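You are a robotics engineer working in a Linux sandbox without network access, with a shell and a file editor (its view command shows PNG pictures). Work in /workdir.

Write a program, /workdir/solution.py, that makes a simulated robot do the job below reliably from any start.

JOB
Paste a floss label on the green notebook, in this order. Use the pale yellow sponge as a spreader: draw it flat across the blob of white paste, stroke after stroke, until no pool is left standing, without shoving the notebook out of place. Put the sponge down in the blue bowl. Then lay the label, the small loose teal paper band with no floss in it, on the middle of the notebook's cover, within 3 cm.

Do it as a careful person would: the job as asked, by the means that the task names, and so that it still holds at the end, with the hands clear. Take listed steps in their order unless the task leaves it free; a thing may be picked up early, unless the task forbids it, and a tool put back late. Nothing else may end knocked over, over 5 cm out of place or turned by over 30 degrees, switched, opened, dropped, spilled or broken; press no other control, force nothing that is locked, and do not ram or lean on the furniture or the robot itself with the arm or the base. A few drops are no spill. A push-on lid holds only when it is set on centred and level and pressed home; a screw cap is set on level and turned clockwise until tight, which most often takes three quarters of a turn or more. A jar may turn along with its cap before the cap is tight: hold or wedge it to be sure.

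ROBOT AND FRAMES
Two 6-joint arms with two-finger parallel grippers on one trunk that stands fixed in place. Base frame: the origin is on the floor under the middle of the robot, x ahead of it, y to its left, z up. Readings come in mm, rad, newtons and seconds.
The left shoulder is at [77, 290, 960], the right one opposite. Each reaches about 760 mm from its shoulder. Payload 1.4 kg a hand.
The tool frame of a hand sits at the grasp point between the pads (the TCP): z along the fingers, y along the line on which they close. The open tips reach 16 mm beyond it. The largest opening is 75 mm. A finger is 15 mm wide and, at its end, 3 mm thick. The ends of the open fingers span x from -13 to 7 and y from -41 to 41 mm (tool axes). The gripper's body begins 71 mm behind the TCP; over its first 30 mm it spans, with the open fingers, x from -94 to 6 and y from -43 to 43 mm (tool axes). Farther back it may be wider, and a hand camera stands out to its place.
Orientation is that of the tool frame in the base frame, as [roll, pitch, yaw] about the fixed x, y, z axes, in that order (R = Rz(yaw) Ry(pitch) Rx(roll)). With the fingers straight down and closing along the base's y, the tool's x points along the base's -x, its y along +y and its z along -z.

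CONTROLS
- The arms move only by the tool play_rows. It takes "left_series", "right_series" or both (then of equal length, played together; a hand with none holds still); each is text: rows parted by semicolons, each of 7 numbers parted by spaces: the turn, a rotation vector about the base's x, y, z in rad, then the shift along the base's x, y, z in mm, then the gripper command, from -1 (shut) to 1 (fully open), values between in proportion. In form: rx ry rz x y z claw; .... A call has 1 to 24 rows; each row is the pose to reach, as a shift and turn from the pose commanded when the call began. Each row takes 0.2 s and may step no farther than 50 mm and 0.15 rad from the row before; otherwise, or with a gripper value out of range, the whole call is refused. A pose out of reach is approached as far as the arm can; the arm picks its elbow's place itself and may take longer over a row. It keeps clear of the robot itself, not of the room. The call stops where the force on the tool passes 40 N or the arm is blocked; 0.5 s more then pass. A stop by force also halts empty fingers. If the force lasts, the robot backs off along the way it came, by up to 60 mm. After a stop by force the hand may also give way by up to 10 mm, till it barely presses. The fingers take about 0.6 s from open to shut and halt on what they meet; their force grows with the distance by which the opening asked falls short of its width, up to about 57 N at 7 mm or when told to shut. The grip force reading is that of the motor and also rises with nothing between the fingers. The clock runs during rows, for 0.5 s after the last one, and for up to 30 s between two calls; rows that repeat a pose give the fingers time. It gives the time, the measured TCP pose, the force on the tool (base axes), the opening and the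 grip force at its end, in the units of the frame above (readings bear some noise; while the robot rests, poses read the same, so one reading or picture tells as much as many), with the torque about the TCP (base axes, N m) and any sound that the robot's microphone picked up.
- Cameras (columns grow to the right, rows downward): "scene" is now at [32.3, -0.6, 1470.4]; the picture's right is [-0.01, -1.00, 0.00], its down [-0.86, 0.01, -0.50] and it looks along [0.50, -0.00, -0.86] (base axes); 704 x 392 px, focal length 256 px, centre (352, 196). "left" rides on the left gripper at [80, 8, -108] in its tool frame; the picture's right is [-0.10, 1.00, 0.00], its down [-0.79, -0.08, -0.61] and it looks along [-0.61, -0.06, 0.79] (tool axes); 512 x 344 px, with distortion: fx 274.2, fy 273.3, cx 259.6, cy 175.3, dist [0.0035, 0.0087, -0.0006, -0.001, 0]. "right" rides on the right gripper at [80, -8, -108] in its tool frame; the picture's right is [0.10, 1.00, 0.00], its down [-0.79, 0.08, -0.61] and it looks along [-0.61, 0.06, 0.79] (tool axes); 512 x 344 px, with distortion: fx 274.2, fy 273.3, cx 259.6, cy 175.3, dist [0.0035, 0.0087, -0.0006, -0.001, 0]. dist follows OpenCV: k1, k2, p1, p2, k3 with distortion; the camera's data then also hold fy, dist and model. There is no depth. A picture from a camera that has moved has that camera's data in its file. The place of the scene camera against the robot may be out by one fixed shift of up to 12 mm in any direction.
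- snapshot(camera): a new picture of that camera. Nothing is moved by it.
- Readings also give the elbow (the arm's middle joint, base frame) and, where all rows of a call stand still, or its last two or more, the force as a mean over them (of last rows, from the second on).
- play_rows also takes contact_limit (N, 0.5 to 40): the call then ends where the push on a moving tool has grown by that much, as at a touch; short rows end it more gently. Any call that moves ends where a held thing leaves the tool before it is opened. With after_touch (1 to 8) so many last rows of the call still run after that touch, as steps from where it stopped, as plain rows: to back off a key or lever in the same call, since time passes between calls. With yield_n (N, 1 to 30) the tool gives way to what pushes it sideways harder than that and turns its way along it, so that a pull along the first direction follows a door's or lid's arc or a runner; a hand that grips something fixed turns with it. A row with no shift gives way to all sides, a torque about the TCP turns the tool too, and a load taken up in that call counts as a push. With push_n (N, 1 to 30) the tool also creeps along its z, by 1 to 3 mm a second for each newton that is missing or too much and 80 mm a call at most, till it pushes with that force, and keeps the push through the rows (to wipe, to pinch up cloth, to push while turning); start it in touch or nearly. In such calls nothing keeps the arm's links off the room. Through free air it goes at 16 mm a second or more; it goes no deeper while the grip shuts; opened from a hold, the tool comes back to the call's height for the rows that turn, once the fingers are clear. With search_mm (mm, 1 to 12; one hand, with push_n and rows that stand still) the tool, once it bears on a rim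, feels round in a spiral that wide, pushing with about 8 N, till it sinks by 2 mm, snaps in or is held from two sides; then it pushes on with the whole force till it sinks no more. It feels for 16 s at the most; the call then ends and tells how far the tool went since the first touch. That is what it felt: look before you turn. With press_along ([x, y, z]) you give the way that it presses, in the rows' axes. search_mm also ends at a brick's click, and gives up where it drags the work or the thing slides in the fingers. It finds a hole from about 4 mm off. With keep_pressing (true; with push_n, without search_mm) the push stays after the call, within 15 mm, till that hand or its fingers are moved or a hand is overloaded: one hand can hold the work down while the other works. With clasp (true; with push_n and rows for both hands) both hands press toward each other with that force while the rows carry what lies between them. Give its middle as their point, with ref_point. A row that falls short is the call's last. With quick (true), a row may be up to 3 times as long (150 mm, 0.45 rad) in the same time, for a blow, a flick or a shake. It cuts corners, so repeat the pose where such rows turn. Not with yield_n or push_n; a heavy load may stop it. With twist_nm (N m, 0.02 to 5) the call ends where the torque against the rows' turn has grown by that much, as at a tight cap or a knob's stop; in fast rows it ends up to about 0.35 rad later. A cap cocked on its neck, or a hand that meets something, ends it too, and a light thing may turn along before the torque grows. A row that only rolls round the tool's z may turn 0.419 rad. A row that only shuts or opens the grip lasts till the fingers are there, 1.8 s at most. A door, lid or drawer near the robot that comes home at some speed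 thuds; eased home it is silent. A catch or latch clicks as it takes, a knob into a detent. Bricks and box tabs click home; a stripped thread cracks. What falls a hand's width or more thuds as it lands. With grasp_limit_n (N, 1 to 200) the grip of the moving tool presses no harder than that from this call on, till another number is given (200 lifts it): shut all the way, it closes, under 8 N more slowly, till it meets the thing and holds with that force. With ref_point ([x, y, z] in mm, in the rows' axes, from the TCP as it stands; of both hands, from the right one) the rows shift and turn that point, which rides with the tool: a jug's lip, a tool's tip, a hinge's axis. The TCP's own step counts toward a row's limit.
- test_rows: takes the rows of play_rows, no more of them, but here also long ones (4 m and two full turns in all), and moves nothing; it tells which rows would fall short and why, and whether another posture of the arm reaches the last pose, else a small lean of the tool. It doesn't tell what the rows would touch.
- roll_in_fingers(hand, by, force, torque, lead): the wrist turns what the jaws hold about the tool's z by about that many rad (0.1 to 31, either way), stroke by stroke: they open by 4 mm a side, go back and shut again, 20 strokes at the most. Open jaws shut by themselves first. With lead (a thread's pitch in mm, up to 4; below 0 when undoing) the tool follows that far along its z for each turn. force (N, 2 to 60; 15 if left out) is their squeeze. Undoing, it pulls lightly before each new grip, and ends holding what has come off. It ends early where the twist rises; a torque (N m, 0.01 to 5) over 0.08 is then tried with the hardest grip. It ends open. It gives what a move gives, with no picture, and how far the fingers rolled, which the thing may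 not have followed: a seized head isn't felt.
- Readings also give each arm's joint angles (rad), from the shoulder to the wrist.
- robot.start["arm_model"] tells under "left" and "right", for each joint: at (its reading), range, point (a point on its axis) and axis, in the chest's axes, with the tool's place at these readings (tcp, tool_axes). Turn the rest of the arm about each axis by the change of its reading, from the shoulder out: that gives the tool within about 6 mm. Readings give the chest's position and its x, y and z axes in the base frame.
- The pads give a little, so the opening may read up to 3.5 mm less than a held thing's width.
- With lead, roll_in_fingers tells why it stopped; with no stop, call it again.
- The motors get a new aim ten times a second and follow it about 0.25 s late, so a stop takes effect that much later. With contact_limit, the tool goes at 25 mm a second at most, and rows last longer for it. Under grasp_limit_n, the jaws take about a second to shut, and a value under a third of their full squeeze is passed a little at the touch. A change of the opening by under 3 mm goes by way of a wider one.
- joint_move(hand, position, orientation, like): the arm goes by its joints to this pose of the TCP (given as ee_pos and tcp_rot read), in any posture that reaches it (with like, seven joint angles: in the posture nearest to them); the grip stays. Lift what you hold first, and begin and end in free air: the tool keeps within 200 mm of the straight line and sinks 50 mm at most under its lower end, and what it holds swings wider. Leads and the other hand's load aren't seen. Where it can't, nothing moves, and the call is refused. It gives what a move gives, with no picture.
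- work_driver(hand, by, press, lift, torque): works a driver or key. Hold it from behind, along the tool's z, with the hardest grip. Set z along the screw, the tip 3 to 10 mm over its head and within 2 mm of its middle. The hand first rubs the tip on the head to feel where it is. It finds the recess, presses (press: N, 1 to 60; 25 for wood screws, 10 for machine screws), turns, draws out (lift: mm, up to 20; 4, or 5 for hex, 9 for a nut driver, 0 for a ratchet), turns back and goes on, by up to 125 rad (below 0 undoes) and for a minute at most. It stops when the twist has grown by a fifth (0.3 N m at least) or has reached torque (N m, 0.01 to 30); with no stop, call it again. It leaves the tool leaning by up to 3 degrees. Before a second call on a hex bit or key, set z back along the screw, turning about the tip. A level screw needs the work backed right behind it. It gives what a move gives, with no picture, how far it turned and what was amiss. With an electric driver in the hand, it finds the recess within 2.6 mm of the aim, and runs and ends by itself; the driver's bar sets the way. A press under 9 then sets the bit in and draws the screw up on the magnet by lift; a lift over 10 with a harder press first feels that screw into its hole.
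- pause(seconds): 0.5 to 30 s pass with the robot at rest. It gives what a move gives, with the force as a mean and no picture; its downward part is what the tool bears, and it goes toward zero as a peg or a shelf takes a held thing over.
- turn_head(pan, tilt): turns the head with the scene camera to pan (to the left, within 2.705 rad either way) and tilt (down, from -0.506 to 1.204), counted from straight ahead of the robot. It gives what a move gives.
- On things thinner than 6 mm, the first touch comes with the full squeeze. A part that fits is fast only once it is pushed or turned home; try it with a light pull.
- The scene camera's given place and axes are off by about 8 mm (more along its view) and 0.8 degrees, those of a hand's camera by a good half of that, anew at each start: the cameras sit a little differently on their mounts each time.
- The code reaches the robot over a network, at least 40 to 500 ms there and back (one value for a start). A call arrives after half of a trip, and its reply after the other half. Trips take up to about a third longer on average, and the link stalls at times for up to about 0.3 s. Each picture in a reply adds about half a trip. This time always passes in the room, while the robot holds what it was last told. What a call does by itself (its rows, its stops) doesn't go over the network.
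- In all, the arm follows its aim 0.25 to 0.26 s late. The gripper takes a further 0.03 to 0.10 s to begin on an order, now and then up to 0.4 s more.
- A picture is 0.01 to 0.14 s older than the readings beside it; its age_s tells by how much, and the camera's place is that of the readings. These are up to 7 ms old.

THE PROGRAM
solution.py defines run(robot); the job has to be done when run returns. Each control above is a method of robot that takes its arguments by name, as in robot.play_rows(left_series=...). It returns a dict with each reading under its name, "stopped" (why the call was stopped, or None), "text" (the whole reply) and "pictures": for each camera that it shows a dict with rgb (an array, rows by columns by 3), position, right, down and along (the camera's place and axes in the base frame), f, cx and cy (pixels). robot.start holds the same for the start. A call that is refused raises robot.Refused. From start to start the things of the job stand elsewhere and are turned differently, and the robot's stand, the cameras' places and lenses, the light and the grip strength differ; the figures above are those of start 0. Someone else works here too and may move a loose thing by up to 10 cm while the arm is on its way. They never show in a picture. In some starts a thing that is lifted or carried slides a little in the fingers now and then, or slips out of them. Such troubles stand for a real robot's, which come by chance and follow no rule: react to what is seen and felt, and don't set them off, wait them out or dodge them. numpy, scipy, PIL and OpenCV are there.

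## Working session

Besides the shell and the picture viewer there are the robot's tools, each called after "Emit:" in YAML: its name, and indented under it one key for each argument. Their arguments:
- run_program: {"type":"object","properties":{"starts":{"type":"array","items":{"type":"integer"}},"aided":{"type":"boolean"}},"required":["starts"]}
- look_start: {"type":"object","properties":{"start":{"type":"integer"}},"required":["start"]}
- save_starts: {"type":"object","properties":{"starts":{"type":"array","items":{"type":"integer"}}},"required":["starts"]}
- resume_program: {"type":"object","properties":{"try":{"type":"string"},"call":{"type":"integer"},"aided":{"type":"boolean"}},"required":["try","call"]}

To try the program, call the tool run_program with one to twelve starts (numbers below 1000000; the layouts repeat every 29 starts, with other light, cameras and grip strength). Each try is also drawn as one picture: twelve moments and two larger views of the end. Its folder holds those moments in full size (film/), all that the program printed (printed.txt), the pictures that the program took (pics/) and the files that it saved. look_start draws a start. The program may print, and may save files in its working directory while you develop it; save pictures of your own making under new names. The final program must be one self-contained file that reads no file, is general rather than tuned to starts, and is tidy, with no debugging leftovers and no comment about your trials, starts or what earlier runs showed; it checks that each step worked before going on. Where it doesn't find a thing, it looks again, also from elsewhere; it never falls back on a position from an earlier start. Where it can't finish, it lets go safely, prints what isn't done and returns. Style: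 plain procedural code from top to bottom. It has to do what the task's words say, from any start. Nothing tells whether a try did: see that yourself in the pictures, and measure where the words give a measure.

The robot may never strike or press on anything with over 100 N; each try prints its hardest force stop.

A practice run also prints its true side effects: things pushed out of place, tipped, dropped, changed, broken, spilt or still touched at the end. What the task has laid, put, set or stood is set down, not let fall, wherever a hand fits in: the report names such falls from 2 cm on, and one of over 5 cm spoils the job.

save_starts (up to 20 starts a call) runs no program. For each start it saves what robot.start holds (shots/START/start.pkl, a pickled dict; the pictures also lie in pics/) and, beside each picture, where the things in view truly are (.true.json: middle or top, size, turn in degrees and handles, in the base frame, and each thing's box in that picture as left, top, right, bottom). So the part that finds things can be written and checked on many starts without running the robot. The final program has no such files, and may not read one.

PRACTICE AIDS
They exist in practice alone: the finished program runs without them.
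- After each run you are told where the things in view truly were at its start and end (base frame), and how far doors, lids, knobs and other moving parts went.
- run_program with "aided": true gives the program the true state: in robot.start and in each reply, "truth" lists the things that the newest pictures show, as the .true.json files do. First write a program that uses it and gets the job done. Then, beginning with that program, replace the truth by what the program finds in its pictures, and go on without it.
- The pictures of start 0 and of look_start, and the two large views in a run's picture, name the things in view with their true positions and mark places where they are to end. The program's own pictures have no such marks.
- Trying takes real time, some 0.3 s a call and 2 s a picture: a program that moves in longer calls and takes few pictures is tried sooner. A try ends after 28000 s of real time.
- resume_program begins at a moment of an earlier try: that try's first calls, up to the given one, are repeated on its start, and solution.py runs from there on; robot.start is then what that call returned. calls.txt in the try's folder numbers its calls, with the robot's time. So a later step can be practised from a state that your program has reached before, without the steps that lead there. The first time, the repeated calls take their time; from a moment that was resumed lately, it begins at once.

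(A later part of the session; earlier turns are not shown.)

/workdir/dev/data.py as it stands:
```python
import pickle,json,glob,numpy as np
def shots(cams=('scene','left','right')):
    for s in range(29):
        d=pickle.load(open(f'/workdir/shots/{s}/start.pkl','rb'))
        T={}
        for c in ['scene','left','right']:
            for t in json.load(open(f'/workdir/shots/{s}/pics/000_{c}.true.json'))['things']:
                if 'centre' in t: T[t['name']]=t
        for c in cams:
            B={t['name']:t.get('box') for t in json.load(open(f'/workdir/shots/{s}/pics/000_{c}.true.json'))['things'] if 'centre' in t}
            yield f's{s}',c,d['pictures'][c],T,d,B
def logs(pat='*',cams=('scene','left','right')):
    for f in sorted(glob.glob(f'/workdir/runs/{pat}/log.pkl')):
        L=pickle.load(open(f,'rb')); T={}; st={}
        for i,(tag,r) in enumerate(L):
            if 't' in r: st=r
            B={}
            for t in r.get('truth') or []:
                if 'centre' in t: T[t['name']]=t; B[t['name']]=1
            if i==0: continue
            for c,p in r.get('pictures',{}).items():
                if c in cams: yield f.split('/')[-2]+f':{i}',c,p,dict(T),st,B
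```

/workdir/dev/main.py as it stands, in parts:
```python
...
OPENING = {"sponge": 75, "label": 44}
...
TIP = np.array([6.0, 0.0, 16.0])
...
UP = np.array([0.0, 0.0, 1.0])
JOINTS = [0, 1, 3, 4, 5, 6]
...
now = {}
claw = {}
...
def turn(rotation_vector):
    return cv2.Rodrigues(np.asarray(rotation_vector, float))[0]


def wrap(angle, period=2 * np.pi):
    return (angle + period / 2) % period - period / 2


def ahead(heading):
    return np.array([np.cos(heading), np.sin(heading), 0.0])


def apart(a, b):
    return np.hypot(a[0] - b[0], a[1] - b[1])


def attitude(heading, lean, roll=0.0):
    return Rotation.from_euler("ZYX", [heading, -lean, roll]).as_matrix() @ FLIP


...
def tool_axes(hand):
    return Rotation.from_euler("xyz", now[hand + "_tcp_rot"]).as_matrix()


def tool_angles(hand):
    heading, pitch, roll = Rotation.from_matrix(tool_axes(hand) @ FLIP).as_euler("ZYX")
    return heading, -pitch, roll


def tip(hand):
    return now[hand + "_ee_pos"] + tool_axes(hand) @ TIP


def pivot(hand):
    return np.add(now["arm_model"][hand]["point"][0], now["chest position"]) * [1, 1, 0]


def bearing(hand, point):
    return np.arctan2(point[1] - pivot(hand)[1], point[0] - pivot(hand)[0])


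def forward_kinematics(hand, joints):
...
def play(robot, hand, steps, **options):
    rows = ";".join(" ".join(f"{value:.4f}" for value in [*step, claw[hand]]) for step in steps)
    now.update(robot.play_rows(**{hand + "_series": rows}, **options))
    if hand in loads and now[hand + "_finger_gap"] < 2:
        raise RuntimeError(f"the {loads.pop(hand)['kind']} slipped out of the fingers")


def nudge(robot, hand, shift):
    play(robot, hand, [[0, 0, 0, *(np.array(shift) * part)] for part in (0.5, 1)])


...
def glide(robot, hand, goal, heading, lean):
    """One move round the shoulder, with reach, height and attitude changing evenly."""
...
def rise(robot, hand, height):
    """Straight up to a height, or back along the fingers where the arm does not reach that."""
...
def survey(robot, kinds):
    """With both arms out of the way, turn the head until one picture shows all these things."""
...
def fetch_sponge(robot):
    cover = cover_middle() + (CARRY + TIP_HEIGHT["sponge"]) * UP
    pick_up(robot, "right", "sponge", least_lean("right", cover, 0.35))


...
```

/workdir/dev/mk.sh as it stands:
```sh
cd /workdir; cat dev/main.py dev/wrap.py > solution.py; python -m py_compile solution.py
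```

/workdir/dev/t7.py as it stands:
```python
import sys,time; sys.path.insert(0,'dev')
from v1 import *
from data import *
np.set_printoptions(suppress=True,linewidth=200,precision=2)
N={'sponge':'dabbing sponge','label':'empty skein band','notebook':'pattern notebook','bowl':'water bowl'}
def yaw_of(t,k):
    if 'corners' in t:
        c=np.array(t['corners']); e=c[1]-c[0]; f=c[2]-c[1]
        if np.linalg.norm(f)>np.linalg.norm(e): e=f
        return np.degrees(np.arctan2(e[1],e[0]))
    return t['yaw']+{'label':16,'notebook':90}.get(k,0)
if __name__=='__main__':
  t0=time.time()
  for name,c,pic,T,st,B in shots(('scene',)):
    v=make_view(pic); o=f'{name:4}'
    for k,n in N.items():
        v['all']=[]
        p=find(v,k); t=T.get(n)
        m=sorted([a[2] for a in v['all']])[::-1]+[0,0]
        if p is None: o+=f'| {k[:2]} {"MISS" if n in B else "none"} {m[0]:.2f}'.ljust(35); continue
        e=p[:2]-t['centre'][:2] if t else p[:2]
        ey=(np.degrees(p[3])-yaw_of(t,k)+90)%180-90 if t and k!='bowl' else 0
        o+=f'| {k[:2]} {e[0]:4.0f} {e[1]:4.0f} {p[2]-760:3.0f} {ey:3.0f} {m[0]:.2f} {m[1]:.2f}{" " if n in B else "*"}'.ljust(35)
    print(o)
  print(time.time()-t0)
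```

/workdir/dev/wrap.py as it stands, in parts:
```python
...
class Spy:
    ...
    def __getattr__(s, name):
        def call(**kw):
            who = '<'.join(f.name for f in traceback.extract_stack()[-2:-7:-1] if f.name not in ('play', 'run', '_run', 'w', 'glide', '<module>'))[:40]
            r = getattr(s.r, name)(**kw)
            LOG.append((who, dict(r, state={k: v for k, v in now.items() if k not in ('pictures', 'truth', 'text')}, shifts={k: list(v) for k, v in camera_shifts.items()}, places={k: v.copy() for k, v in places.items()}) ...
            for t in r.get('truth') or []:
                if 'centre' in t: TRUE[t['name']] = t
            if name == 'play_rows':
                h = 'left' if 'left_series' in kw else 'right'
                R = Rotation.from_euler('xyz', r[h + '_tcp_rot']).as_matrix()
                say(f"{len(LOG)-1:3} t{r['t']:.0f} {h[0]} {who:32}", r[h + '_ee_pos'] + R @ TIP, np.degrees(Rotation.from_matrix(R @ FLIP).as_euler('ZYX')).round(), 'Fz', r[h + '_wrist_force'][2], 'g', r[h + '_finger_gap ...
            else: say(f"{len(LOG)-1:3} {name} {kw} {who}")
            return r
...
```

View /workdir/pics/h.png

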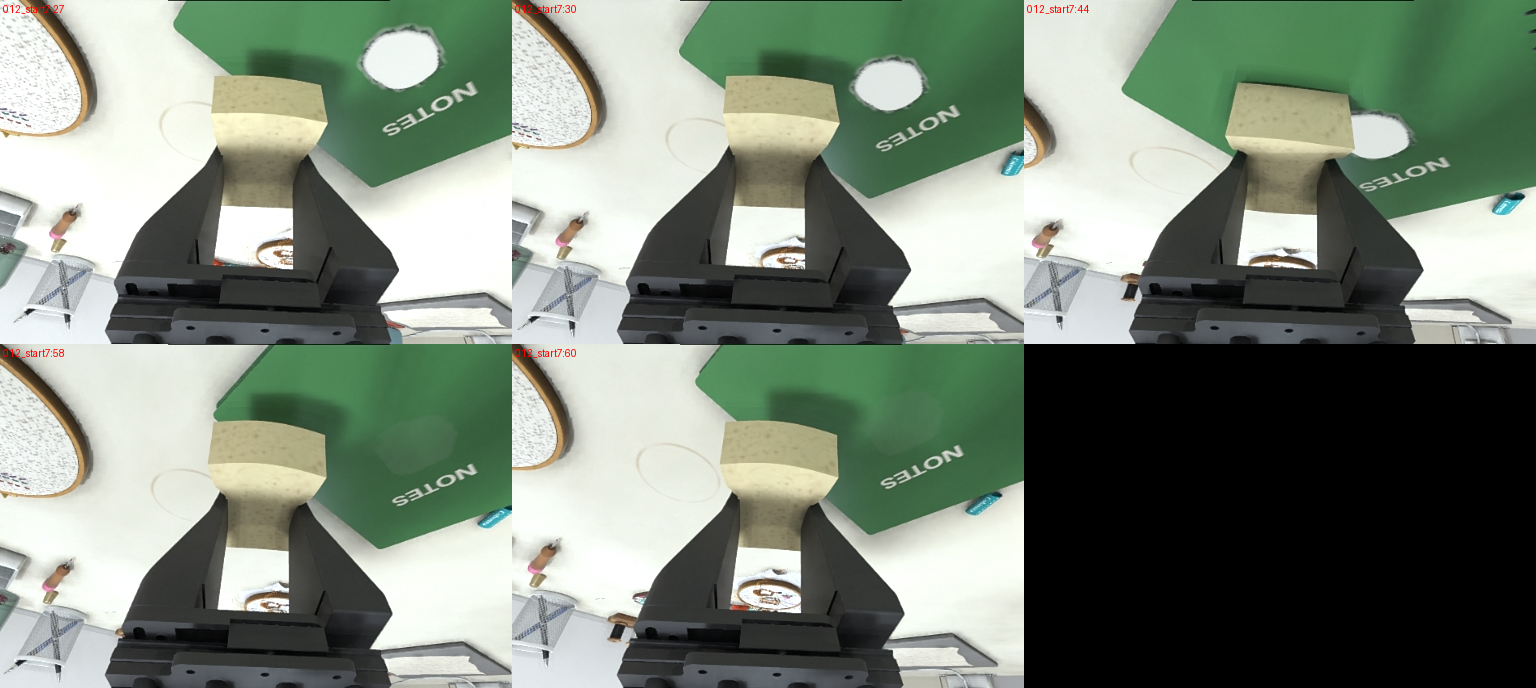

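```bash
cd /workdir; cp dev/main.py dev/main_v2.py; python - <<'E'
s=open('dev/wrap.py').read()
s=s.replace("if name == 'snapshot' else dict(r)))","if name == 'snapshot' else dict(r, kw=kw, call=name)))")
open('dev/wrap.py','w').write(s)
E
cat > dev/e6.py <<'E'

def run(robot):
    now.update(robot.start); claw.update(left=1.0, right=1.0)
    hand='right'
    survey(robot, ("notebook", "sponge", "bowl"))
    fetch_sponge(robot)
    rng=np.random.default_rng(0)
    rise(robot,hand,860)
    for r,lean in ((400,.2),(480,.3),(560,.4),(600,.55),(420,.5),(590,.45)):
        for way in (0.5,-0.1):
            goal=pivot(hand)+r*ahead(way)+880*UP
            glide(robot,hand,goal,way,lean)
            for _ in range(3): now.update(robot.pause(seconds=0.5))
            play(robot,hand,[[0]*6]*3)
            for k in range(8):
                d=[UP,ahead(way),ahead(way+np.pi/2)][rng.integers(3)]*rng.choice([-15,-8,-4,4,8,15])
                nudge(robot,hand,d)
            play(robot,hand,[[0]*6]*6)
E
cat dev/main.py dev/e6.py dev/wrap.py > solution.py
```

```text
(no output)
```

Emit:
run_program:
  starts: [6,14]
  aided: true

```text
start 6: the program ran to its end; ended at 258 s after 193 calls; force stops 0; side effects: sponge is still touched; picture: runs/016_start6/film.png
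truly, at the start (base frame, mm): dabbing sponge middle [498.0, -110.0, 774.0]; water bowl top [449.0, -322.0, 765.0], turned -107.0 degrees; empty skein band middle [400.0, 214.0, 763.0], turned 21.0 degrees; pattern notebook middle [540.0, 45.0, 766.0], turned 2.0 degrees; water bowl middle [449.0, -322.0, 788.0], turned -107.0 degrees
truly, at the end (base frame, mm): dabbing sponge middle [564.0, -69.0, 880.0]; empty skein band middle [400.0, 214.0, 763.0], turned 21.0 degrees; pattern notebook middle [540.0, 45.0, 766.0], turned 2.0 degrees; practice hoop middle [740.0, -148.0, 765.0], turned -70.0 degrees; practice hoop screw middle [817.0, -127.0, 765.0], turned to 0.0 degrees (shut -360.0, open 0.0); water bowl middle [449.0, -322.0, 788.0], turned -107.0 degrees; floss cone middle [715.0, -320.0, 824.0], turned -90.0 degrees; floss bobbin middle [900.0, -150.0, 763.0], turned -65.0 degrees; floss bobbin middle [905.0, -205.0, 763.0], turned -105.0 degrees; empty spool middle [815.0, -350.0, 780.0], turned -90.0 degrees; winder chuck middle [715.0, -430.0, 806.0], turned to 0.0 degrees (shut 0.0, open 360.0); tiger embroidery hoop middle [814.0, 251.0, 767.0], turned -90.0 degrees; linen cloth middle [786.0, 284.0, 764.0]; button blank middle [895.0, -340.0, 767.0], turned -10.0 degrees
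truly, parts that move: winder chuck turns from 0 (shut) to 360 (open) degrees: 0 at the start, 0 to 0 on the way, 0 at the end; winder crank turns from 0 (shut) to 360 (open) degrees: 0 at the start, 0 to 0 on the way, 0 at the end; press ram slides from -1 (shut) to 31 (open) mm: 0 at the start, 0 to 0 on the way, 0 at the end; practice hoop screw turns from -360 (shut) to 0 (open) degrees: 0 at the start, 0 to 0 on the way, 0 at the end

start 14: the program ran to its end; ended at 255 s after 191 calls; force stops 0; side effects: sponge is still touched; picture: runs/016_start14/film.png
truly, at the start (base frame, mm): dabbing sponge middle [520.0, -177.0, 774.0]; water bowl top [510.0, -393.0, 765.0], turned -49.0 degrees; empty skein band middle [583.0, 138.0, 763.0], turned -160.0 degrees; pattern notebook middle [540.0, 0.0, 766.0], turned 0.0 degrees; water bowl middle [510.0, -393.0, 788.0], turned -49.0 degrees
truly, at the end (base frame, mm): dabbing sponge middle [578.0, -43.0, 925.0]; empty skein band middle [583.0, 138.0, 763.0], turned -160.0 degrees; pattern notebook middle [540.0, 0.0, 766.0], turned 0.0 degrees; practice hoop middle [740.0, -198.0, 765.0], turned -70.0 degrees; practice hoop screw middle [817.0, -177.0, 765.0], turned to 0.0 degrees (shut -360.0, open 0.0); floss cone middle [715.0, -370.0, 824.0], turned -90.0 degrees; water bowl middle [510.0, -393.0, 788.0], turned -49.0 degrees; tiger embroidery hoop middle [814.0, 201.0, 767.0], turned -90.0 degrees; linen cloth middle [786.0, 234.0, 764.0]; floss bobbin middle [900.0, -200.0, 763.0], turned -65.0 degrees; floss bobbin middle [905.0, -255.0, 763.0], turned -105.0 degrees
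truly, parts that move: winder chuck turns from 0 (shut) to 360 (open) degrees: 0 at the start, 0 to 0 on the way, 0 at the end; winder crank turns from 0 (shut) to 360 (open) degrees: 0 at the start, 0 to 0 on the way, 0 at the end; practice hoop screw turns from -360 (shut) to 0 (open) degrees: 0 at the start, 0 to 0 on the way, 0 at the end
```

```bash
cd /workdir; cat > dev/t12.py <<'E'
import sys,glob,pickle; sys.path.insert(0,'dev')
from main import *
np.set_printoptions(suppress=True,linewidth=220,precision=1)
def ik(hand,p,R,q):
    q=np.array(q,float); W=np.array([1,1,1,300,300,300])
    for _ in range(50):
        t,T,J=forward_kinematics(hand,q)
        e=np.r_[p-t,Rotation.from_matrix(R@T.T).as_rotvec()]*W; J=J*W[:,None]
        q[JOINTS]+=np.linalg.solve(J.T@J+10*np.eye(6),J.T@e)
    return q,np.linalg.norm(e)
def rows(pat,hand='right'):
  for f in sorted(glob.glob(f'runs/{pat}/log.pkl')):
    L=pickle.load(open(f,'rb')); now.update(L[0][1])
    p=np.array(now[hand+'_ee_pos']); R=tool_axes(hand)
    for i,(tag,r) in enumerate(L):
        if 'call' not in r: continue
        now.update(r)
        if hand+'_series' in r['kw']:
            last=np.array(r['kw'][hand+'_series'].split(';')[-1].split(),float)
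            p=p+last[3:6]; R=turn(last[:3])@R
        elif r['call']!='pause': continue
        q=np.array(now[hand+'_joint angles'])
        qc,res=ik(hand,p,R,q); qm,_=ik(hand,np.array(now[hand+'_ee_pos']),tool_axes(hand),q)
        t=[x for x in r.get('truth') or [] if x['name']=='dabbing sponge']
        d=turn([0,0,-tool_angles(hand)[0]])@(t[0]['centre']-tip(hand)) if t else np.zeros(3)
        yield f,i,tag,r,q,qc,qm,res,p,d
if __name__=='__main__':
  for f,i,tag,r,q,qc,qm,res,p,d in rows(sys.argv[1]):
    if int(sys.argv[2])<=i<int(sys.argv[3]):
        print(f"{i:3} {(tag or r['call'])[:7]:7}", 'q',(q[JOINTS]*1000).round().astype(int),'e',((qc-qm)[JOINTS]*1000).round().astype(int),f'{res:.0f}','c-m',(turn([0,0,-q[0]])@(p-now['right_ee_pos'])).round().astype(int),'F',np.array(r['right_wrist_force']),'tr',d.round().astype(int))
E
python dev/t12.py 016_start6 20 130 | sed 's/  */ /g'
```

```text
 20 nudge<p q [ 449 759 1592 372 1691 255] e [ -3 -18 -9 8 0 -5] 0 c-m [ 4 -1 10] F [ 0.3 0.7 -2. ] tr [ 1 -9 6]
 21 nudge<p q [ 449 749 1587 382 1691 255] e [ -4 -15 -11 11 -2 -5] 0 c-m [ 4 -2 9] F [ 0. 0.6 -2.4] tr [ 0 -10 1]
 22 set_gap q [ 445 745 1576 393 1691 255] e [ 0 -11 -1 1 1 -3] 0 c-m [2 0 5] F [ 2.2 1.8 -0.4] tr [-1 -6 -2]
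 23 set_gap q [ 445 745 1576 393 1691 255] e [ 0 -10 -1 1 1 -3] 0 c-m [2 0 5] F [2.7 1.3 0.5] tr [-1 -6 -3]
 24 go<rise q [ 447 681 1531 506 1689 255] e [ -1 -12 -9 5 1 -2] 0 c-m [ 3 -1 8] F [-1.8 -0.2 -2.6] tr [-2 -7 -4]
 25 go<rise q [ 445 625 1429 661 1689 253] e [ 0 -13 -9 8 -1 -3] 0 c-m [2 0 8] F [ 4.9 2.5 -2.2] tr [-1 -6 -4]
 26 play_ro q [ 497 517 1468 944 1571 3] e [ 1 -13 4 6 -4 -7] 0 c-m [-2 1 4] F [ 6.5 3.3 -0.3] tr [-2 -8 -1]
 27 _run_co q [ 497 517 1468 944 1571 3] e [ 1 -13 3 7 -4 -7] 0 c-m [-2 1 4] F [ 4.5 2.5 -0.1] tr [-2 -8 -1]
 28 _run_co q [ 497 517 1470 944 1571 3] e [ 1 -13 3 7 -4 -7] 0 c-m [-2 1 4] F [4.3 1.7 0. ] tr [-2 -8 -1]
 29 _run_co q [ 497 517 1470 944 1571 3] e [ 1 -13 3 7 -4 -7] 0 c-m [-2 1 4] F [ 4.5 1.7 -0.4] tr [-1 -7 -1]
 30 _run_co q [ 497 517 1470 944 1571 3] e [ 1 -12 2 7 -4 -7] 0 c-m [-2 1 4] F [4.3 2.1 0.3] tr [-1 -7 -1]
 31 nudge q [ 504 517 1470 944 1571 3] e [ 3 -10 0 8 -2 3] 0 c-m [-2 2 4] F [4.3 2.2 0.2] tr [-2 -8 -1]
 32 nudge q [ 506 487 1515 939 1571 3] e [ 2 -13 3 -3 -2 3] 0 c-m [0 1 4] F [2.5 1.5 0.7] tr [-2 -7 -2]
 33 nudge q [ 508 487 1555 885 1571 3] e [ 1 -2 5 -5 -2 2] 0 c-m [ 0 1 -1] F [0.9 0. 1.5] tr [-1 -7 -1]
 34 nudge q [ 508 489 1595 831 1571 5] e [-1 11 5 -4 -2 2] 0 c-m [-1 0 -5] F [-3.5 -1.5 0.8] tr [-2 -8 -1]
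 35 nudge q [ 508 489 1595 846 1571 5] e [ 0 4 -16 9 -3 1] 0 c-m [2 1 2] F [-4.5 -2.4 -1.5] tr [-2 -7 -1]
 36 nudge q [ 506 536 1508 874 1571 3] e [ 1 14 -18 14 -2 2] 0 c-m [ 1 1 -1] F [-6. -3.1 -1.6] tr [-2 -8 -1]
 37 nudge q [ 508 552 1484 883 1571 3] e [ 0 14 -16 12 -3 1] 0 c-m [ 1 1 -2] F [-4.6 -2.1 -1. ] tr [-2 -7 -1]
 38 nudge q [ 525 555 1477 887 1571 19] e [ 2 12 -11 10 0 5] 0 c-m [ 0 1 -2] F [-2.3 -2.2 0.6] tr [-1 -8 -1]
 39 _run_co q [ 525 555 1477 887 1571 19] e [ 2 12 -11 9 0 5] 0 c-m [ 0 1 -2] F [-2.8 -1.5 -0.4] tr [-1 -8 -1]
 40 play_ro q [ -96 538 1482 939 1573 5] e [ -3 -10 -3 8 -2 -2] 0 c-m [ 0 -1 4] F [ 2.9 0.4 -0.1] tr [-1 0 -1]
 41 _run_co q [ -96 538 1482 939 1573 5] e [ -2 -10 -2 7 -1 -2] 0 c-m [ 0 -1 4] F [ 4.7 0.1 -0.6] tr [-1 0 0]
 42 _run_co q [ -96 536 1482 939 1573 5] e [ -2 -10 -2 7 -1 -2] 0 c-m [ 0 -1 4] F [ 4. -1. -0.3] tr [-1 0 0]
 43 _run_co q [ -96 536 1482 939 1573 5] e [ -2 -10 -3 8 -1 -2] 0 c-m [ 0 -1 4] F [ 3.4 -0.9 -0.1] tr [-1 0 0]
 44 _run_co q [ -96 536 1482 939 1573 5] e [ -2 -10 -3 8 -1 -2] 0 c-m [ 0 -1 4] F [ 4.3 -0.4 -0.5] tr [-1 0 0]
 45 nudge q [ -98 538 1466 948 1573 5] e [-1 4 -9 5 -2 -2] 0 c-m [1 0 1] F [-4.3 1.1 -1.6] tr [-1 1 1]
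 46 nudge q [ -96 586 1375 979 1573 7] e [ -3 17 -16 11 -2 -2] 0 c-m [ 1 -1 -3] F [-6.3 0.6 -0.2] tr [-1 1 0]
 47 nudge q [ -98 588 1347 1009 1573 5] e [ -1 11 -12 9 0 -2] 0 c-m [ 1 0 -1] F [-2.8 1.2 -1.2] tr [-1 1 0]
 48 nudge q [-129 588 1344 1011 1571 -21] e [ -4 10 -10 7 -6 -8] 0 c-m [ 0 -1 -2] F [-6.7 1.5 -0.8] tr [-1 2 0]
 49 nudge q [-129 649 1241 1051 1571 -21] e [ -3 16 -15 11 -5 -7] 0 c-m [ 1 -1 -3] F [-6. 0.4 -0.9] tr [-1 2 0]
 50 nudge q [-131 613 1330 1023 1571 -23] e [ -4 -12 3 -2 -6 -7] 0 c-m [ 1 -1 4] F [11. -0.5 1.4] tr [-1 2 -1]
 51 nudge q [-117 611 1332 1021 1571 -14] e [ 3 -13 3 -3 -4 2] 0 c-m [1 2 5] F [ 5.1 -1.6 0.2] tr [-1 0 -1]
 52 nudge q [-129 611 1335 1019 1569 -23] e [ -5 -13 2 -3 -6 -8] 0 c-m [ 1 -1 5] F [-1.4 -0.5 -1.3] tr [-1 1 0]
 53 _run_co q [-129 611 1335 1019 1569 -23] e [ -4 -11 -1 0 -6 -8] 0 c-m [ 1 -1 5] F [ 3.8 -0.1 -0.4] tr [-1 2 -1]
 54 play_ro q [ 492 726 1124 979 1562 -9] e [ 3 11 -3 -6 2 1] 0 c-m [ 2 1 -4] F [-2.7 -1.9 -0.8] tr [-2 -7 -3]
 55 _run_co q [ 494 726 1124 979 1562 -9] e [ 1 11 -3 -6 2 0] 0 c-m [ 2 0 -4] F [-3.9 -1.8 -0.6] tr [-2 -7 -3]
 56 _run_co q [ 494 726 1124 979 1562 -9] e [ 1 11 -3 -6 2 0] 0 c-m [ 2 0 -4] F [-3.1 -1.6 -0.9] tr [-2 -7 -3]
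 57 _run_co q [ 494 726 1122 979 1562 -9] e [ 1 10 -2 -6 2 0] 0 c-m [ 1 0 -4] F [-3.3 -1.2 0.1] tr [-2 -7 -3]
 58 _run_co q [ 494 726 1122 979 1562 -9] e [ 1 10 -2 -6 2 0] 0 c-m [ 1 0 -4] F [-3.8 -1.6 -0.1] tr [-2 -7 -3]
 59 nudge q [ 494 724 1072 1028 1562 -9] e [ 2 11 -7 3 2 0] 0 c-m [ 1 0 -3] F [-10.2 -5.4 -2.8] tr [-1 -7 -2]
 60 nudge q [ 496 724 1056 1042 1562 -9] e [ 0 10 -7 4 1 1] 0 c-m [ 0 0 -3] F [-5.2 -3.1 -2.1] tr [-2 -7 -2]
 61 nudge q [ 494 726 1068 1025 1562 -9] e [ 1 9 12 -10 2 2] 0 c-m [-1 0 -7] F [2. 1.4 1.8] tr [-2 -7 -3]
 62 nudge q [ 494 726 1107 1011 1562 -9] e [ 1 -12 8 -10 2 2] 0 c-m [1 0 3] F [4.6 2.8 1.4] tr [-3 -7 -3]
 63 nudge q [ 494 658 1225 963 1562 -9] e [ 1 -15 8 -10 2 1] 0 c-m [1 0 5] F [5.7 4.3 1.3] tr [-2 -7 -3]
 64 nudge q [ 496 660 1272 906 1562 -9] e [ 0 -9 7 -6 2 1] 0 c-m [0 0 2] F [3.3 1.8 0.9] tr [-2 -7 -3]
 65 nudge q [ 494 658 1262 925 1562 -9] e [ 1 -13 -5 1 2 0] 0 c-m [2 0 7] F [ 3.1 1.6 -2.9] tr [-2 -6 -3]
 66 nudge q [ 494 660 1236 934 1562 -9] e [ 1 5 -10 6 1 0] 0 c-m [1 0 0] F [-7.6 -4. -3. ] tr [-2 -7 -2]
 67 _run_co q [ 494 660 1236 934 1562 -9] e [ 0 5 -9 5 1 1] 0 c-m [1 0 0] F [-2.9 -1.3 -1.8] tr [-2 -7 -2]
 68 play_ro q [ -96 740 1121 969 1569 -2] e [ -3 15 -16 12 3 5] 0 c-m [ 0 -2 -3] F [-6.1 0.5 -2. ] tr [-2 0 -1]
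 69 _run_co q [ -98 740 1121 969 1571 -2] e [ -2 15 -15 12 2 4] 0 c-m [ 0 -1 -3] F [-6.4 -0.1 -0.5] tr [-2 0 -1]
 70 _run_co q [ -98 740 1121 969 1571 -2] e [ -2 17 -19 16 2 4] 0 c-m [ 0 -1 -3] F [-5.8 0.2 -1.4] tr [-2 0 -1]
 71 _run_co q [ -98 740 1121 969 1571 -2] e [ -2 18 -21 17 1 4] 0 c-m [ 0 -1 -3] F [-6.2 -0.3 -1.2] tr [-2 0 -1]
 72 _run_co q [ -98 740 1121 969 1571 -2] e [ -3 17 -20 17 1 4] 0 c-m [ 0 -1 -3] F [-5.3 1.6 -1.7] tr [-2 0 -1]
 73 nudge q [ -98 740 1103 988 1571 -2] e [ -1 15 -12 10 2 4] 0 c-m [ 0 -1 -4] F [-4.2 1.1 -0.8] tr [-2 1 -2]
 74 nudge q [-105 740 1101 988 1569 -3] e [ -3 16 -15 11 1 -1] 0 c-m [ 0 -1 -3] F [-2. 0.7 -0.4] tr [-1 2 -2]
 75 nudge q [-105 817 967 1045 1571 -3] e [ -3 18 -19 13 0 -3] 0 c-m [ 0 -1 -4] F [-9.5 1.4 -2.4] tr [-1 2 -1]
 76 nudge q [ -79 820 963 1047 1574 17] e [ 1 16 -18 12 3 4] 0 c-m [ 0 0 -3] F [-13.2 0.9 -3. ] tr [-1 -2 -1]
 77 nudge q [ -79 869 878 1084 1574 17] e [ 1 18 -20 14 3 4] 0 c-m [ 0 0 -4] F [-9. 1.3 -1.5] tr [-1 -1 -2]
 78 nudge q [ -72 873 869 1091 1576 24] e [ 2 16 -15 11 6 5] 0 c-m [ 0 0 -4] F [-8.3 0.1 -1.8] tr [-2 -2 -1]
 79 nudge q [ -54 873 867 1093 1580 40] e [ 2 16 -14 8 6 5] 0 c-m [ 0 0 -4] F [-3. -1.5 -0.3] tr [-1 -2 -1]
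 80 nudge q [ -59 873 866 1093 1580 38] e [ -2 14 -10 6 4 -1] 0 c-m [ 0 -2 -4] F [-8.8 0.5 -2.6] tr [-1 0 -1]
 81 _run_co q [ -59 873 866 1093 1580 38] e [-2 13 -9 6 4 -1] 0 c-m [ 0 -2 -4] F [-8.2 0.1 -0.9] tr [-2 0 -1]
 82 play_ro q [ 499 1176 342 1223 1576 5] e [ -1 80 -154 81 0 -6] 1 c-m [ 0 -1 -2] F [-6. -2.7 0.4] tr [-19 -7 -21]
 83 _run_co q [ 501 1197 312 1248 1576 5] e [ -2 4 -10 -1 -1 -6] 1 c-m [ 2 -1 1] F [-1.2 -0.2 0.2] tr [-13 -7 -7]
 84 _run_co q [ 501 1197 312 1248 1576 5] e [ -2 4 -10 -1 -1 -6] 1 c-m [ 2 -1 1] F [-1.3 -0.6 -1.1] tr [-13 -7 -8]
 85 _run_co q [ 501 1197 312 1248 1576 5] e [ -2 4 -10 -1 -1 -6] 1 c-m [ 2 -1 1] F [-1.9 0.1 0.1] tr [-13 -7 -8]
 86 _run_co q [ 501 1197 312 1248 1576 5] e [ -2 4 -10 -1 -1 -6] 1 c-m [ 2 -1 1] F [-1.7 -1.2 -0.4] tr [-13 -7 -8]
 87 nudge q [ 475 1241 255 1278 1569 -21] e [ -4 -43 54 -35 -5 -4] 1 c-m [ 3 -1 10] F [ 1.9 0.9 -2.7] tr [-8 -6 -1]
 88 nudge q [ 475 1241 264 1274 1569 -21] e [ -3 -41 51 -38 -4 -3] 13 c-m [12 -1 12] F [ 1.9 0.9 -2.5] tr [-12 -5 -8]
 89 nudge q [ 478 1229 284 1267 1571 -21] e [ 1 0 -27 -3 -3 1] 18 c-m [13 1 10] F [ 0.2 -0.3 -0.7] tr [-11 -7 -8]
 90 nudge q [ 476 1089 560 1136 1569 -21] e [ 1 124 -281 124 -3 1] 1 c-m [13 1 10] F [10.7 6.8 1.4] tr [ 2 -7 3]
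 91 nudge q [ 478 1044 639 1089 1569 -21] e [ 1 83 -190 87 -3 1] 0 c-m [10 1 8] F [8.2 4.1 1.3] tr [-4 -7 -5]
 92 nudge q [ 504 1037 656 1080 1574 2] e [ 2 84 -192 87 6 7] 0 c-m [11 0 8] F [ 0.8 0.3 -1. ] tr [-3 -8 -5]
 93 nudge q [ 504 1028 555 1148 1573 0] e [ 2 201 -370 185 6 7] 2 c-m [ 7 1 -8] F [-9.2 -4.6 -2.7] tr [-4 -8 -5]
 94 nudge q [ 504 1033 613 1138 1573 0] e [ 2 87 -211 92 6 7] 0 c-m [11 0 12] F [7.9 3.6 0.8] tr [-3 -9 -5]
 95 _run_co q [ 504 1033 613 1138 1574 0] e [ 2 87 -211 92 6 7] 0 c-m [11 0 12] F [7.1 3.4 0.5] tr [-3 -9 -5]
 96 play_ro q [ -93 1129 389 1192 1576 7] e [ 7 -28 69 -42 6 10] 7 c-m [8 4 0] F [-1.7 -0.1 -0.1] tr [-8 -2 -6]
 97 _run_co q [ -94 1127 389 1192 1578 7] e [ 8 -170 362 -195 4 11] 6 c-m [ 8 5 -1] F [-4.7 1.5 -0.3] tr [-8 -1 -6]
 98 _run_co q [ -94 1136 398 1190 1578 7] e [ 8 164 -346 169 4 12] 22 c-m [9 4 6] F [1. 0.4 0. ] tr [-8 -1 -6]
 99 _run_co q [ -94 1133 403 1185 1578 7] e [ 8 201 -420 207 5 12] 7 c-m [9 4 5] F [-2.7 0. -1.7] tr [-8 -1 -5]
100 _run_co q [ -94 1133 403 1185 1578 7] e [ 8 193 -403 198 5 12] 7 c-m [9 5 5] F [-2.8 0.6 -1.3] tr [-8 -1 -5]
101 nudge q [ -91 1129 382 1194 1578 9] e [ 12 23 -30 9 6 15] 8 c-m [ 7 6 -2] F [-9.2 0.8 -1.5] tr [-9 -2 -5]
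102 nudge q [ -91 1107 482 1131 1578 9] e [ 11 245 -506 250 6 16] 3 c-m [8 6 4] F [11.8 -1. 1.8] tr [ 1 -2 6]
103 nudge q [ -82 1100 490 1124 1580 16] e [ 11 260 -532 266 8 16] 3 c-m [8 6 3] F [-10.3 0.8 -2.8] tr [-5 -2 -5]
104 nudge q [ -82 1065 569 1087 1578 16] e [ 11 101 -218 106 8 16] 0 c-m [7 6 6] F [12.8 -1.8 1.7] tr [-4 -1 -5]
105 nudge q [ -86 1063 578 1087 1578 14] e [ 7 102 -226 106 5 9] 0 c-m [9 3 7] F [11.7 -0.3 2.2] tr [-3 0 -5]
106 nudge q [ -84 1072 469 1162 1578 16] e [ 6 26 -36 14 6 9] 5 c-m [ 8 3 -1] F [-12.2 1.4 -3.1] tr [-7 -1 -8]
107 nudge q [ -86 1087 517 1134 1578 14] e [ 7 148 -334 157 6 9] 2 c-m [10 3 11] F [11.8 -1. 1.8] tr [-4 0 -5]
108 nudge q [ -82 1079 524 1131 1580 16] e [ 11 168 -366 174 9 16] 2 c-m [10 6 9] F [ 5.3 -0.8 0.6] tr [-4 -2 -4]
109 _run_co q [ -82 1079 524 1131 1580 16] e [ 11 167 -364 173 9 16] 2 c-m [10 6 9] F [ 6.7 -0.2 1. ] tr [-4 -2 -5]
110 play_ro q [ 497 1175 386 1021 1576 10] e [ 1 -27 36 -24 -3 -6] 28 c-m [10 1 9] F [ 2.1 0.7 -0.1] tr [-9 -7 -9]
111 _run_co q [ 499 1175 386 1021 1576 10] e [ 0 -51 86 -50 -2 -5] 9 c-m [10 0 8] F [5.4 2.7 0.5] tr [-10 -8 -10]
112 _run_co q [ 499 1175 387 1021 1576 10] e [ 0 341 -716 358 -2 -5] 8 c-m [10 0 8] F [6. 3. 0.6] tr [-10 -8 -10]
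113 _run_co q [ 499 1175 387 1021 1576 10] e [ 0 341 -716 358 -2 -5] 8 c-m [10 0 8] F [5.5 2.7 0.8] tr [-10 -8 -9]
114 _run_co q [ 499 1173 387 1021 1576 10] e [ 0 -52 89 -52 -2 -5] 9 c-m [10 0 8] F [ 4.2 2.7 -0.1] tr [-10 -8 -9]
115 nudge q [ 501 1127 545 923 1576 10] e [ -2 141 -314 146 -3 -7] 5 c-m [13 -1 11] F [4.3 2.5 0.3] tr [ 5 -9 9]
116 nudge q [ 499 1208 330 1002 1576 10] e [ 0 72 -112 68 -1 -6] 16 c-m [ 7 0 -8] F [-5.6 -3.2 -0.2] tr [-20 -8 -30]
117 nudge q [ 499 1210 323 1012 1576 10] e [ 0 -240 533 -269 -1 -6] 163 c-m [16 0 -8] F [-4.5 -3.1 -0.1] tr [-12 -8 -9]
118 nudge q [ 499 1216 393 977 1576 10] e [ 0 110 -231 100 -2 -6] 33 c-m [20 0 8] F [6.8 4.3 0.3] tr [-8 -8 -7]
119 nudge q [ 524 1211 415 963 1583 24] e [ 1 599 -1244 617 4 3] 16 c-m [21 0 11] F [-4.9 -4.1 -0.9] tr [ -8 -10 -9]
120 nudge q [ 524 1183 529 874 1583 24] e [ 1 -97 178 -98 6 3] 91 c-m [19 0 10] F [13.6 7.9 -1.1] tr [ -1 -10 -2]
121 nudge q [ 520 1178 538 871 1583 24] e [ -3 375 -781 389 1 -4] 91 c-m [20 -2 10] F [5. 2.7 0.6] tr [-4 -7 -7]
122 nudge q [ 522 1038 782 747 1583 24] e [ -3 168 -336 167 1 -4] 0 c-m [16 -2 2] F [10.7 6.4 0. ] tr [ 2 -8 -2]
123 _run_co q [ 522 1040 791 747 1583 24] e [ -2 166 -340 164 1 -3] 0 c-m [18 -2 5] F [9.1 4.8 1.5] tr [-2 -8 -7]
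124 play_ro q [ -98 1141 410 995 1578 -2] e [ 15 -211 478 -233 6 14] 15 c-m [10 9 -9] F [-10. 1. -0.7] tr [-12 -1 -17]
125 _run_co q [ -98 1159 414 1009 1578 -2] e [ 15 570 -1160 587 6 14] 14 c-m [15 9 3] F [4.2 0. 0.4] tr [-7 -1 -7]
126 _run_co q [ -98 1157 414 1009 1578 -2] e [ 15 84 -164 82 6 14] 27 c-m [15 9 3] F [ 5. -0.5 1.1] tr [-7 -1 -7]
127 _run_co q [ -98 1157 414 1009 1578 -2] e [ 15 85 -166 83 6 14] 27 c-m [15 9 3] F [ 4.8 -0.3 1. ] tr [-7 -1 -7]
128 _run_co q [ -98 1157 414 1009 1578 -2] e [ 15 87 -170 85 6 14] 27 c-m [15 9 3] F [ 5.2 -1.8 1. ] tr [-7 -1 -7]
129 nudge q [-103 1150 410 1007 1576 -5] e [ 13 258 -501 257 2 12] 64 c-m [14 8 -3] F [-9.5 1.7 -0.3] tr [-7 1 -7]
```

```bash
cd /workdir; cat > dev/t13.py <<'E'
import sys; sys.path.insert(0,'dev')
from main import *
from data import *
from t12 import ik
def q4(hand,r,z,lean,rel=0):
    way=0.3; p=pivot(hand)+r*ahead(way)+z*UP; R=attitude(way+rel,lean)
    q,res=ik(hand,p-R@TIP,R,[way,.8,0,1.3,.8,1.57,-rel])
    return q if res<1 else np.full(7,np.nan)
S=list(shots(('scene',))); now.update(S[0][4])
for z in (760,785,820,860):
    print('z',z,'lean',[0,10,20,28,36,45])
    for r in (250,300,400,480,520,560,600,630):
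        print('  ',r,' '.join(f"{q[3]:5.2f}/{q[4]:5.2f}" for q in [q4('right',r,z,np.radians(l)) for l in (0,10,20,28,36,45)]))
from t7 import yaw_of,N
for name,c,pic,T,st,B in S:
    now.update(st); o=f'{name:4}'
    for k,h in (('sponge','right'),('notebook','right'),('bowl','right'),('label','left'),('notebook','left')):
        if N[k] in T:
            p=T[N[k]]['centre']; o+=f" {k[:3]}{h[0]} {p[:2]} r{apart(p,pivot(h)):.0f}"+(f" rel {np.degrees(wrap(np.radians(yaw_of(T[N[k]],k))-bearing(h,p),np.pi)):.0f}" if k in OPENING else '')
    print(o.replace('.0',''))
E
python dev/t13.py
```

```text
z 760 lean [0, 10, 20, 28, 36, 45]
   250  2.21/ 0.51  2.40/ 0.29  2.60/ 0.05  2.75/-0.17  2.89/-0.42  3.05/-0.80
   300  1.97/ 0.61  2.18/ 0.36  2.39/ 0.10  2.55/-0.12  2.70/-12.94  2.85/-0.72
   400  1.39/ 0.87  1.67/ 0.58  1.92/ 0.28  2.10/ 0.04  2.27/-0.21  2.44/-0.53
   480  0.46/ 1.33  1.10/ 0.84  1.46/ 0.49  1.69/ 0.23  1.88/-0.04  2.07/-0.35
   520   nan/  nan  0.59/ 1.10  1.16/ 0.64  1.44/ 0.35  1.66/ 0.07  1.87/-0.25
   560   nan/  nan   nan/  nan  0.70/ 0.86  1.13/ 0.50  1.40/ 0.19  1.64/-0.13
   600   nan/  nan   nan/  nan   nan/  nan  0.63/ 0.74  1.08/ 0.35  1.38/-0.00
   630   nan/  nan   nan/  nan   nan/  nan   nan/  nan  0.72/ 0.53  1.14/ 0.12
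z 785 lean [0, 10, 20, 28, 36, 45]
   250  2.18/ 0.61  2.37/ 0.40  2.56/ 0.18  2.71/-0.00  2.85/-0.21  3.02/-0.51
   300  1.94/ 0.69  2.15/ 0.46  2.36/ 0.22  2.51/ 0.01  2.67/-0.22  2.83/-0.53
   400  1.36/ 0.94  1.64/ 0.66  1.90/ 0.37  2.08/ 0.13  2.25/-0.11  2.42/-0.41
   480  0.24/ 1.49  1.07/ 0.92  1.43/ 0.57  1.66/ 0.30  1.86/ 0.04  2.06/-0.26
   520   nan/  nan  0.49/ 1.19  1.12/ 0.71  1.41/ 0.42  1.64/ 0.14  1.86/-0.17
   560   nan/  nan   nan/  nan  0.64/ 0.94  1.09/ 0.56  1.38/ 0.26  1.63/-0.06
   600   nan/  nan   nan/  nan   nan/  nan  0.57/ 0.82  1.06/ 0.42  1.37/ 0.06
   630   nan/  nan   nan/  nan   nan/  nan   nan/  nan  0.68/ 0.60  1.13/ 0.18
z 820 lean [0, 10, 20, 28, 36, 45]
   250  2.13/ 0.75  2.31/ 0.56  2.49/ 0.37  4.13/ 2.72  2.78/ 0.04  2.94/-0.17
   300  1.89/ 0.82  2.10/ 0.60  2.30/ 0.37  2.45/ 0.19  2.61/-0.02  2.78/-0.28
   400  1.30/ 1.05  1.59/ 0.77  1.84/ 0.49  2.03/ 0.27  2.20/ 0.03  2.39/-0.25
   480   nan/  nan  0.99/ 1.03  1.37/ 0.68  1.61/ 0.42  1.82/ 0.16  2.03/-0.14
   520   nan/  nan   nan/  nan  1.05/ 0.82  1.36/ 0.52  1.60/ 0.25  1.83/-0.06
   560   nan/  nan   nan/  nan  0.46/ 1.10  1.03/ 0.67  1.34/ 0.36  1.60/ 0.04
   600   nan/  nan   nan/  nan   nan/  nan  0.33/ 1.01  1.00/ 0.52  1.33/ 0.16
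   630   nan/  nan   nan/  nan   nan/  nan   nan/  nan  0.57/ 0.72  1.09/ 0.27
z 860 lean [0, 10, 20, 28, 36, 45]
   250  2.04/ 0.91  2.21/ 0.74  2.39/ 0.56  4.24/ 2.81  2.66/-6.00  2.82/ 0.12
   300  1.81/ 0.97  2.01/ 0.76  2.20/ 0.55  2.36/ 0.38  2.51/ 0.20  2.68/-0.02
   400  1.20/ 1.19  1.50/ 0.91  1.76/ 0.64  1.95/ 0.42  2.13/ 0.20  2.32/-0.07
   480   nan/  nan  0.86/ 1.17  1.28/ 0.81  1.53/ 0.55  1.75/ 0.30  1.97/ 0.01
   520   nan/  nan   nan/  nan  0.93/ 0.96  1.27/ 0.65  1.53/ 0.38  1.77/ 0.08
   560   nan/  nan   nan/  nan   nan/  nan  0.91/ 0.81  1.26/ 0.49  1.54/ 0.17
   600   nan/  nan   nan/  nan   nan/  nan   nan/  nan  0.89/ 0.65  1.27/ 0.28
   630   nan/  nan   nan/  nan   nan/  nan   nan/  nan   nan/  nan  1.01/ 0.40
s0   spor [485, -141] r454 rel -2 notr [540, 50] r594 bowr [563, -369] r508 notl [540, 50] r541
s1   spor [432, -203] r384 rel -27 notr [497, 63] r568 bowr [514, -400] r465 labl [432, 453] r402 rel -71 notl [497, 63] r497
s2   spor [412, -122] r394 rel 37 notr [540, 50] r594 bowr [588, -386] r535 labl [419, 325] r360 rel 57 notl [540, 50] r541
s3   spor [465, -183] r421 rel -67 notr [481, -8] r512 bowr [494, -438] r455 labl [503, 347] r445 rel -64 notl [481, -8] r522
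s4   spor [394, -89] r395 rel -22 notr [440, 100] r552 bowr [400, -322] r341 labl [531, 306] r471 rel 14 notl [440, 100] r429
s5   spor [380, -185] r340 rel 32 notr [471, 3] r511 bowr [446, -373] r393 labl [381, 227] r329 rel -48 notl [471, 3] r507
s6   spor [498, -110] r477 rel -11 notr [540, 45] r591 bowr [449, -322] r390 labl [400, 214] r351 rel 51 notl [540, 45] r543
s7   spor [414, -132] r392 rel 61 notr [440, 50] r517 bowr [467, -386] r416 labl [406, 193] r362 rel 74 notl [440, 50] r455
s8   spor [382, -104] r377 rel -42 notr [440, 50] r517 bowr [362, -363] r308 labl [304, 411] r268 rel 52 notl [440, 50] r455
s9   spor [367, -119] r356 rel -75 notr [490, 50] r554 bowr [428, -388] r378 labl [465, 315] r405 rel 24 notl [490, 50] r497
s10  spor [351, -219] r302 rel -43 notr [440, 0] r484 bowr [354, -407] r313 labl [504, 179] r460 rel -64 notl [440, 0] r484
s11  spor [317, -200] r276 rel 14 notr [440, 50] r517 bowr [407, -394] r360 labl [299, 224] r251 rel 73 notl [440, 50] r455
s12  spor [371, -125] r357 rel -83 notr [440, 50] r517 bowr [430, -363] r375 labl [491, 397] r442 rel -79 notl [440, 50] r455
s13  spor [329, -161] r303 rel -73 notr [440, 50] r517 bowr [390, -331] r331 labl [466, 430] r426 rel 10 notl [440, 50] r455
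s14  spor [520, -177] r476 rel 21 notr [540, 0] r566 bowr [510, -393] r460 labl [583, 138] r548 rel 53 notl [540, 0] r566
s15  spor [417, -79] r420 rel 20 notr [440, 100] r552 bowr [408, -316] r348 labl [336, 266] r278 rel -21 notl [440, 100] r429
s16  spor [474, -236] r419 rel -27 notr [540, 50] r594 bowr [569, -396] r518 labl [416, 324] r357 rel -73 notl [540, 50] r541
s17  spor [423, -129] r401 rel -51 notr [540, 50] r594 bowr [511, -332] r452 labl [395, 211] r347 rel 12 notl [540, 50] r541
s18  spor [366, -111] r360 rel 9 notr [490, 50] r555 bowr [500, -356] r444 labl [440, 343] r382 rel -37 notl [490, 50] r497
s19  spor [408, -193] r364 rel -10 notr [490, 0] r524 bowr [473, -337] r415 labl [554, 237] r498 rel 19 notl [490, 0] r524
s20  spor [457, -75] r456 rel 49 notr [490, 100] r587 bowr [484, -349] r427 labl [484, 304] r424 rel -87 notl [490, 100] r474
s21  spor [319, -117] r317 rel -1 notr [440, 50] r517 bowr [377, -316] r318 labl [432, 363] r377 rel -33 notl [440, 50] r455
s22  spor [402, -234] r348 rel 72 notr [490, 0] r524 bowr [451, -405] r405 labl [526, 282] r466 rel -37 notl [490, 0] r524
s23  spor [437, -120] r418 rel -26 notr [481, 18] r528 bowr [389, -332] r330 labl [576, 315] r516 rel -6 notl [481, 18] r507
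s24  spor [445, -170] r406 rel -29 notr [490, 50] r554 bowr [547, -357] r490 labl [392, 236] r338 rel 60 notl [490, 50] r497
s25  spor [411, -176] r372 rel 27 notr [440, 50] r517 bowr [405, -345] r348 labl [427, 373] r374 rel 55 notl [440, 50] r455
s26  spor [369, -154] r342 rel -19 notr [425, 42] r500 bowr [342, -312] r282 labl [530, 310] r470 rel -59 notl [425, 42] r447
s27  spor [417, -230] r364 rel -43 notr [490, 50] r555 bowr [498, -404] r450 labl [406, 377] r355 rel -54 notl [490, 50] r497
s28  spor [323, -99] r331 rel -68 notr [437, 111] r558 bowr [390, -240] r335 labl [336, 240] r282 rel 16 notl [437, 111] r422
```

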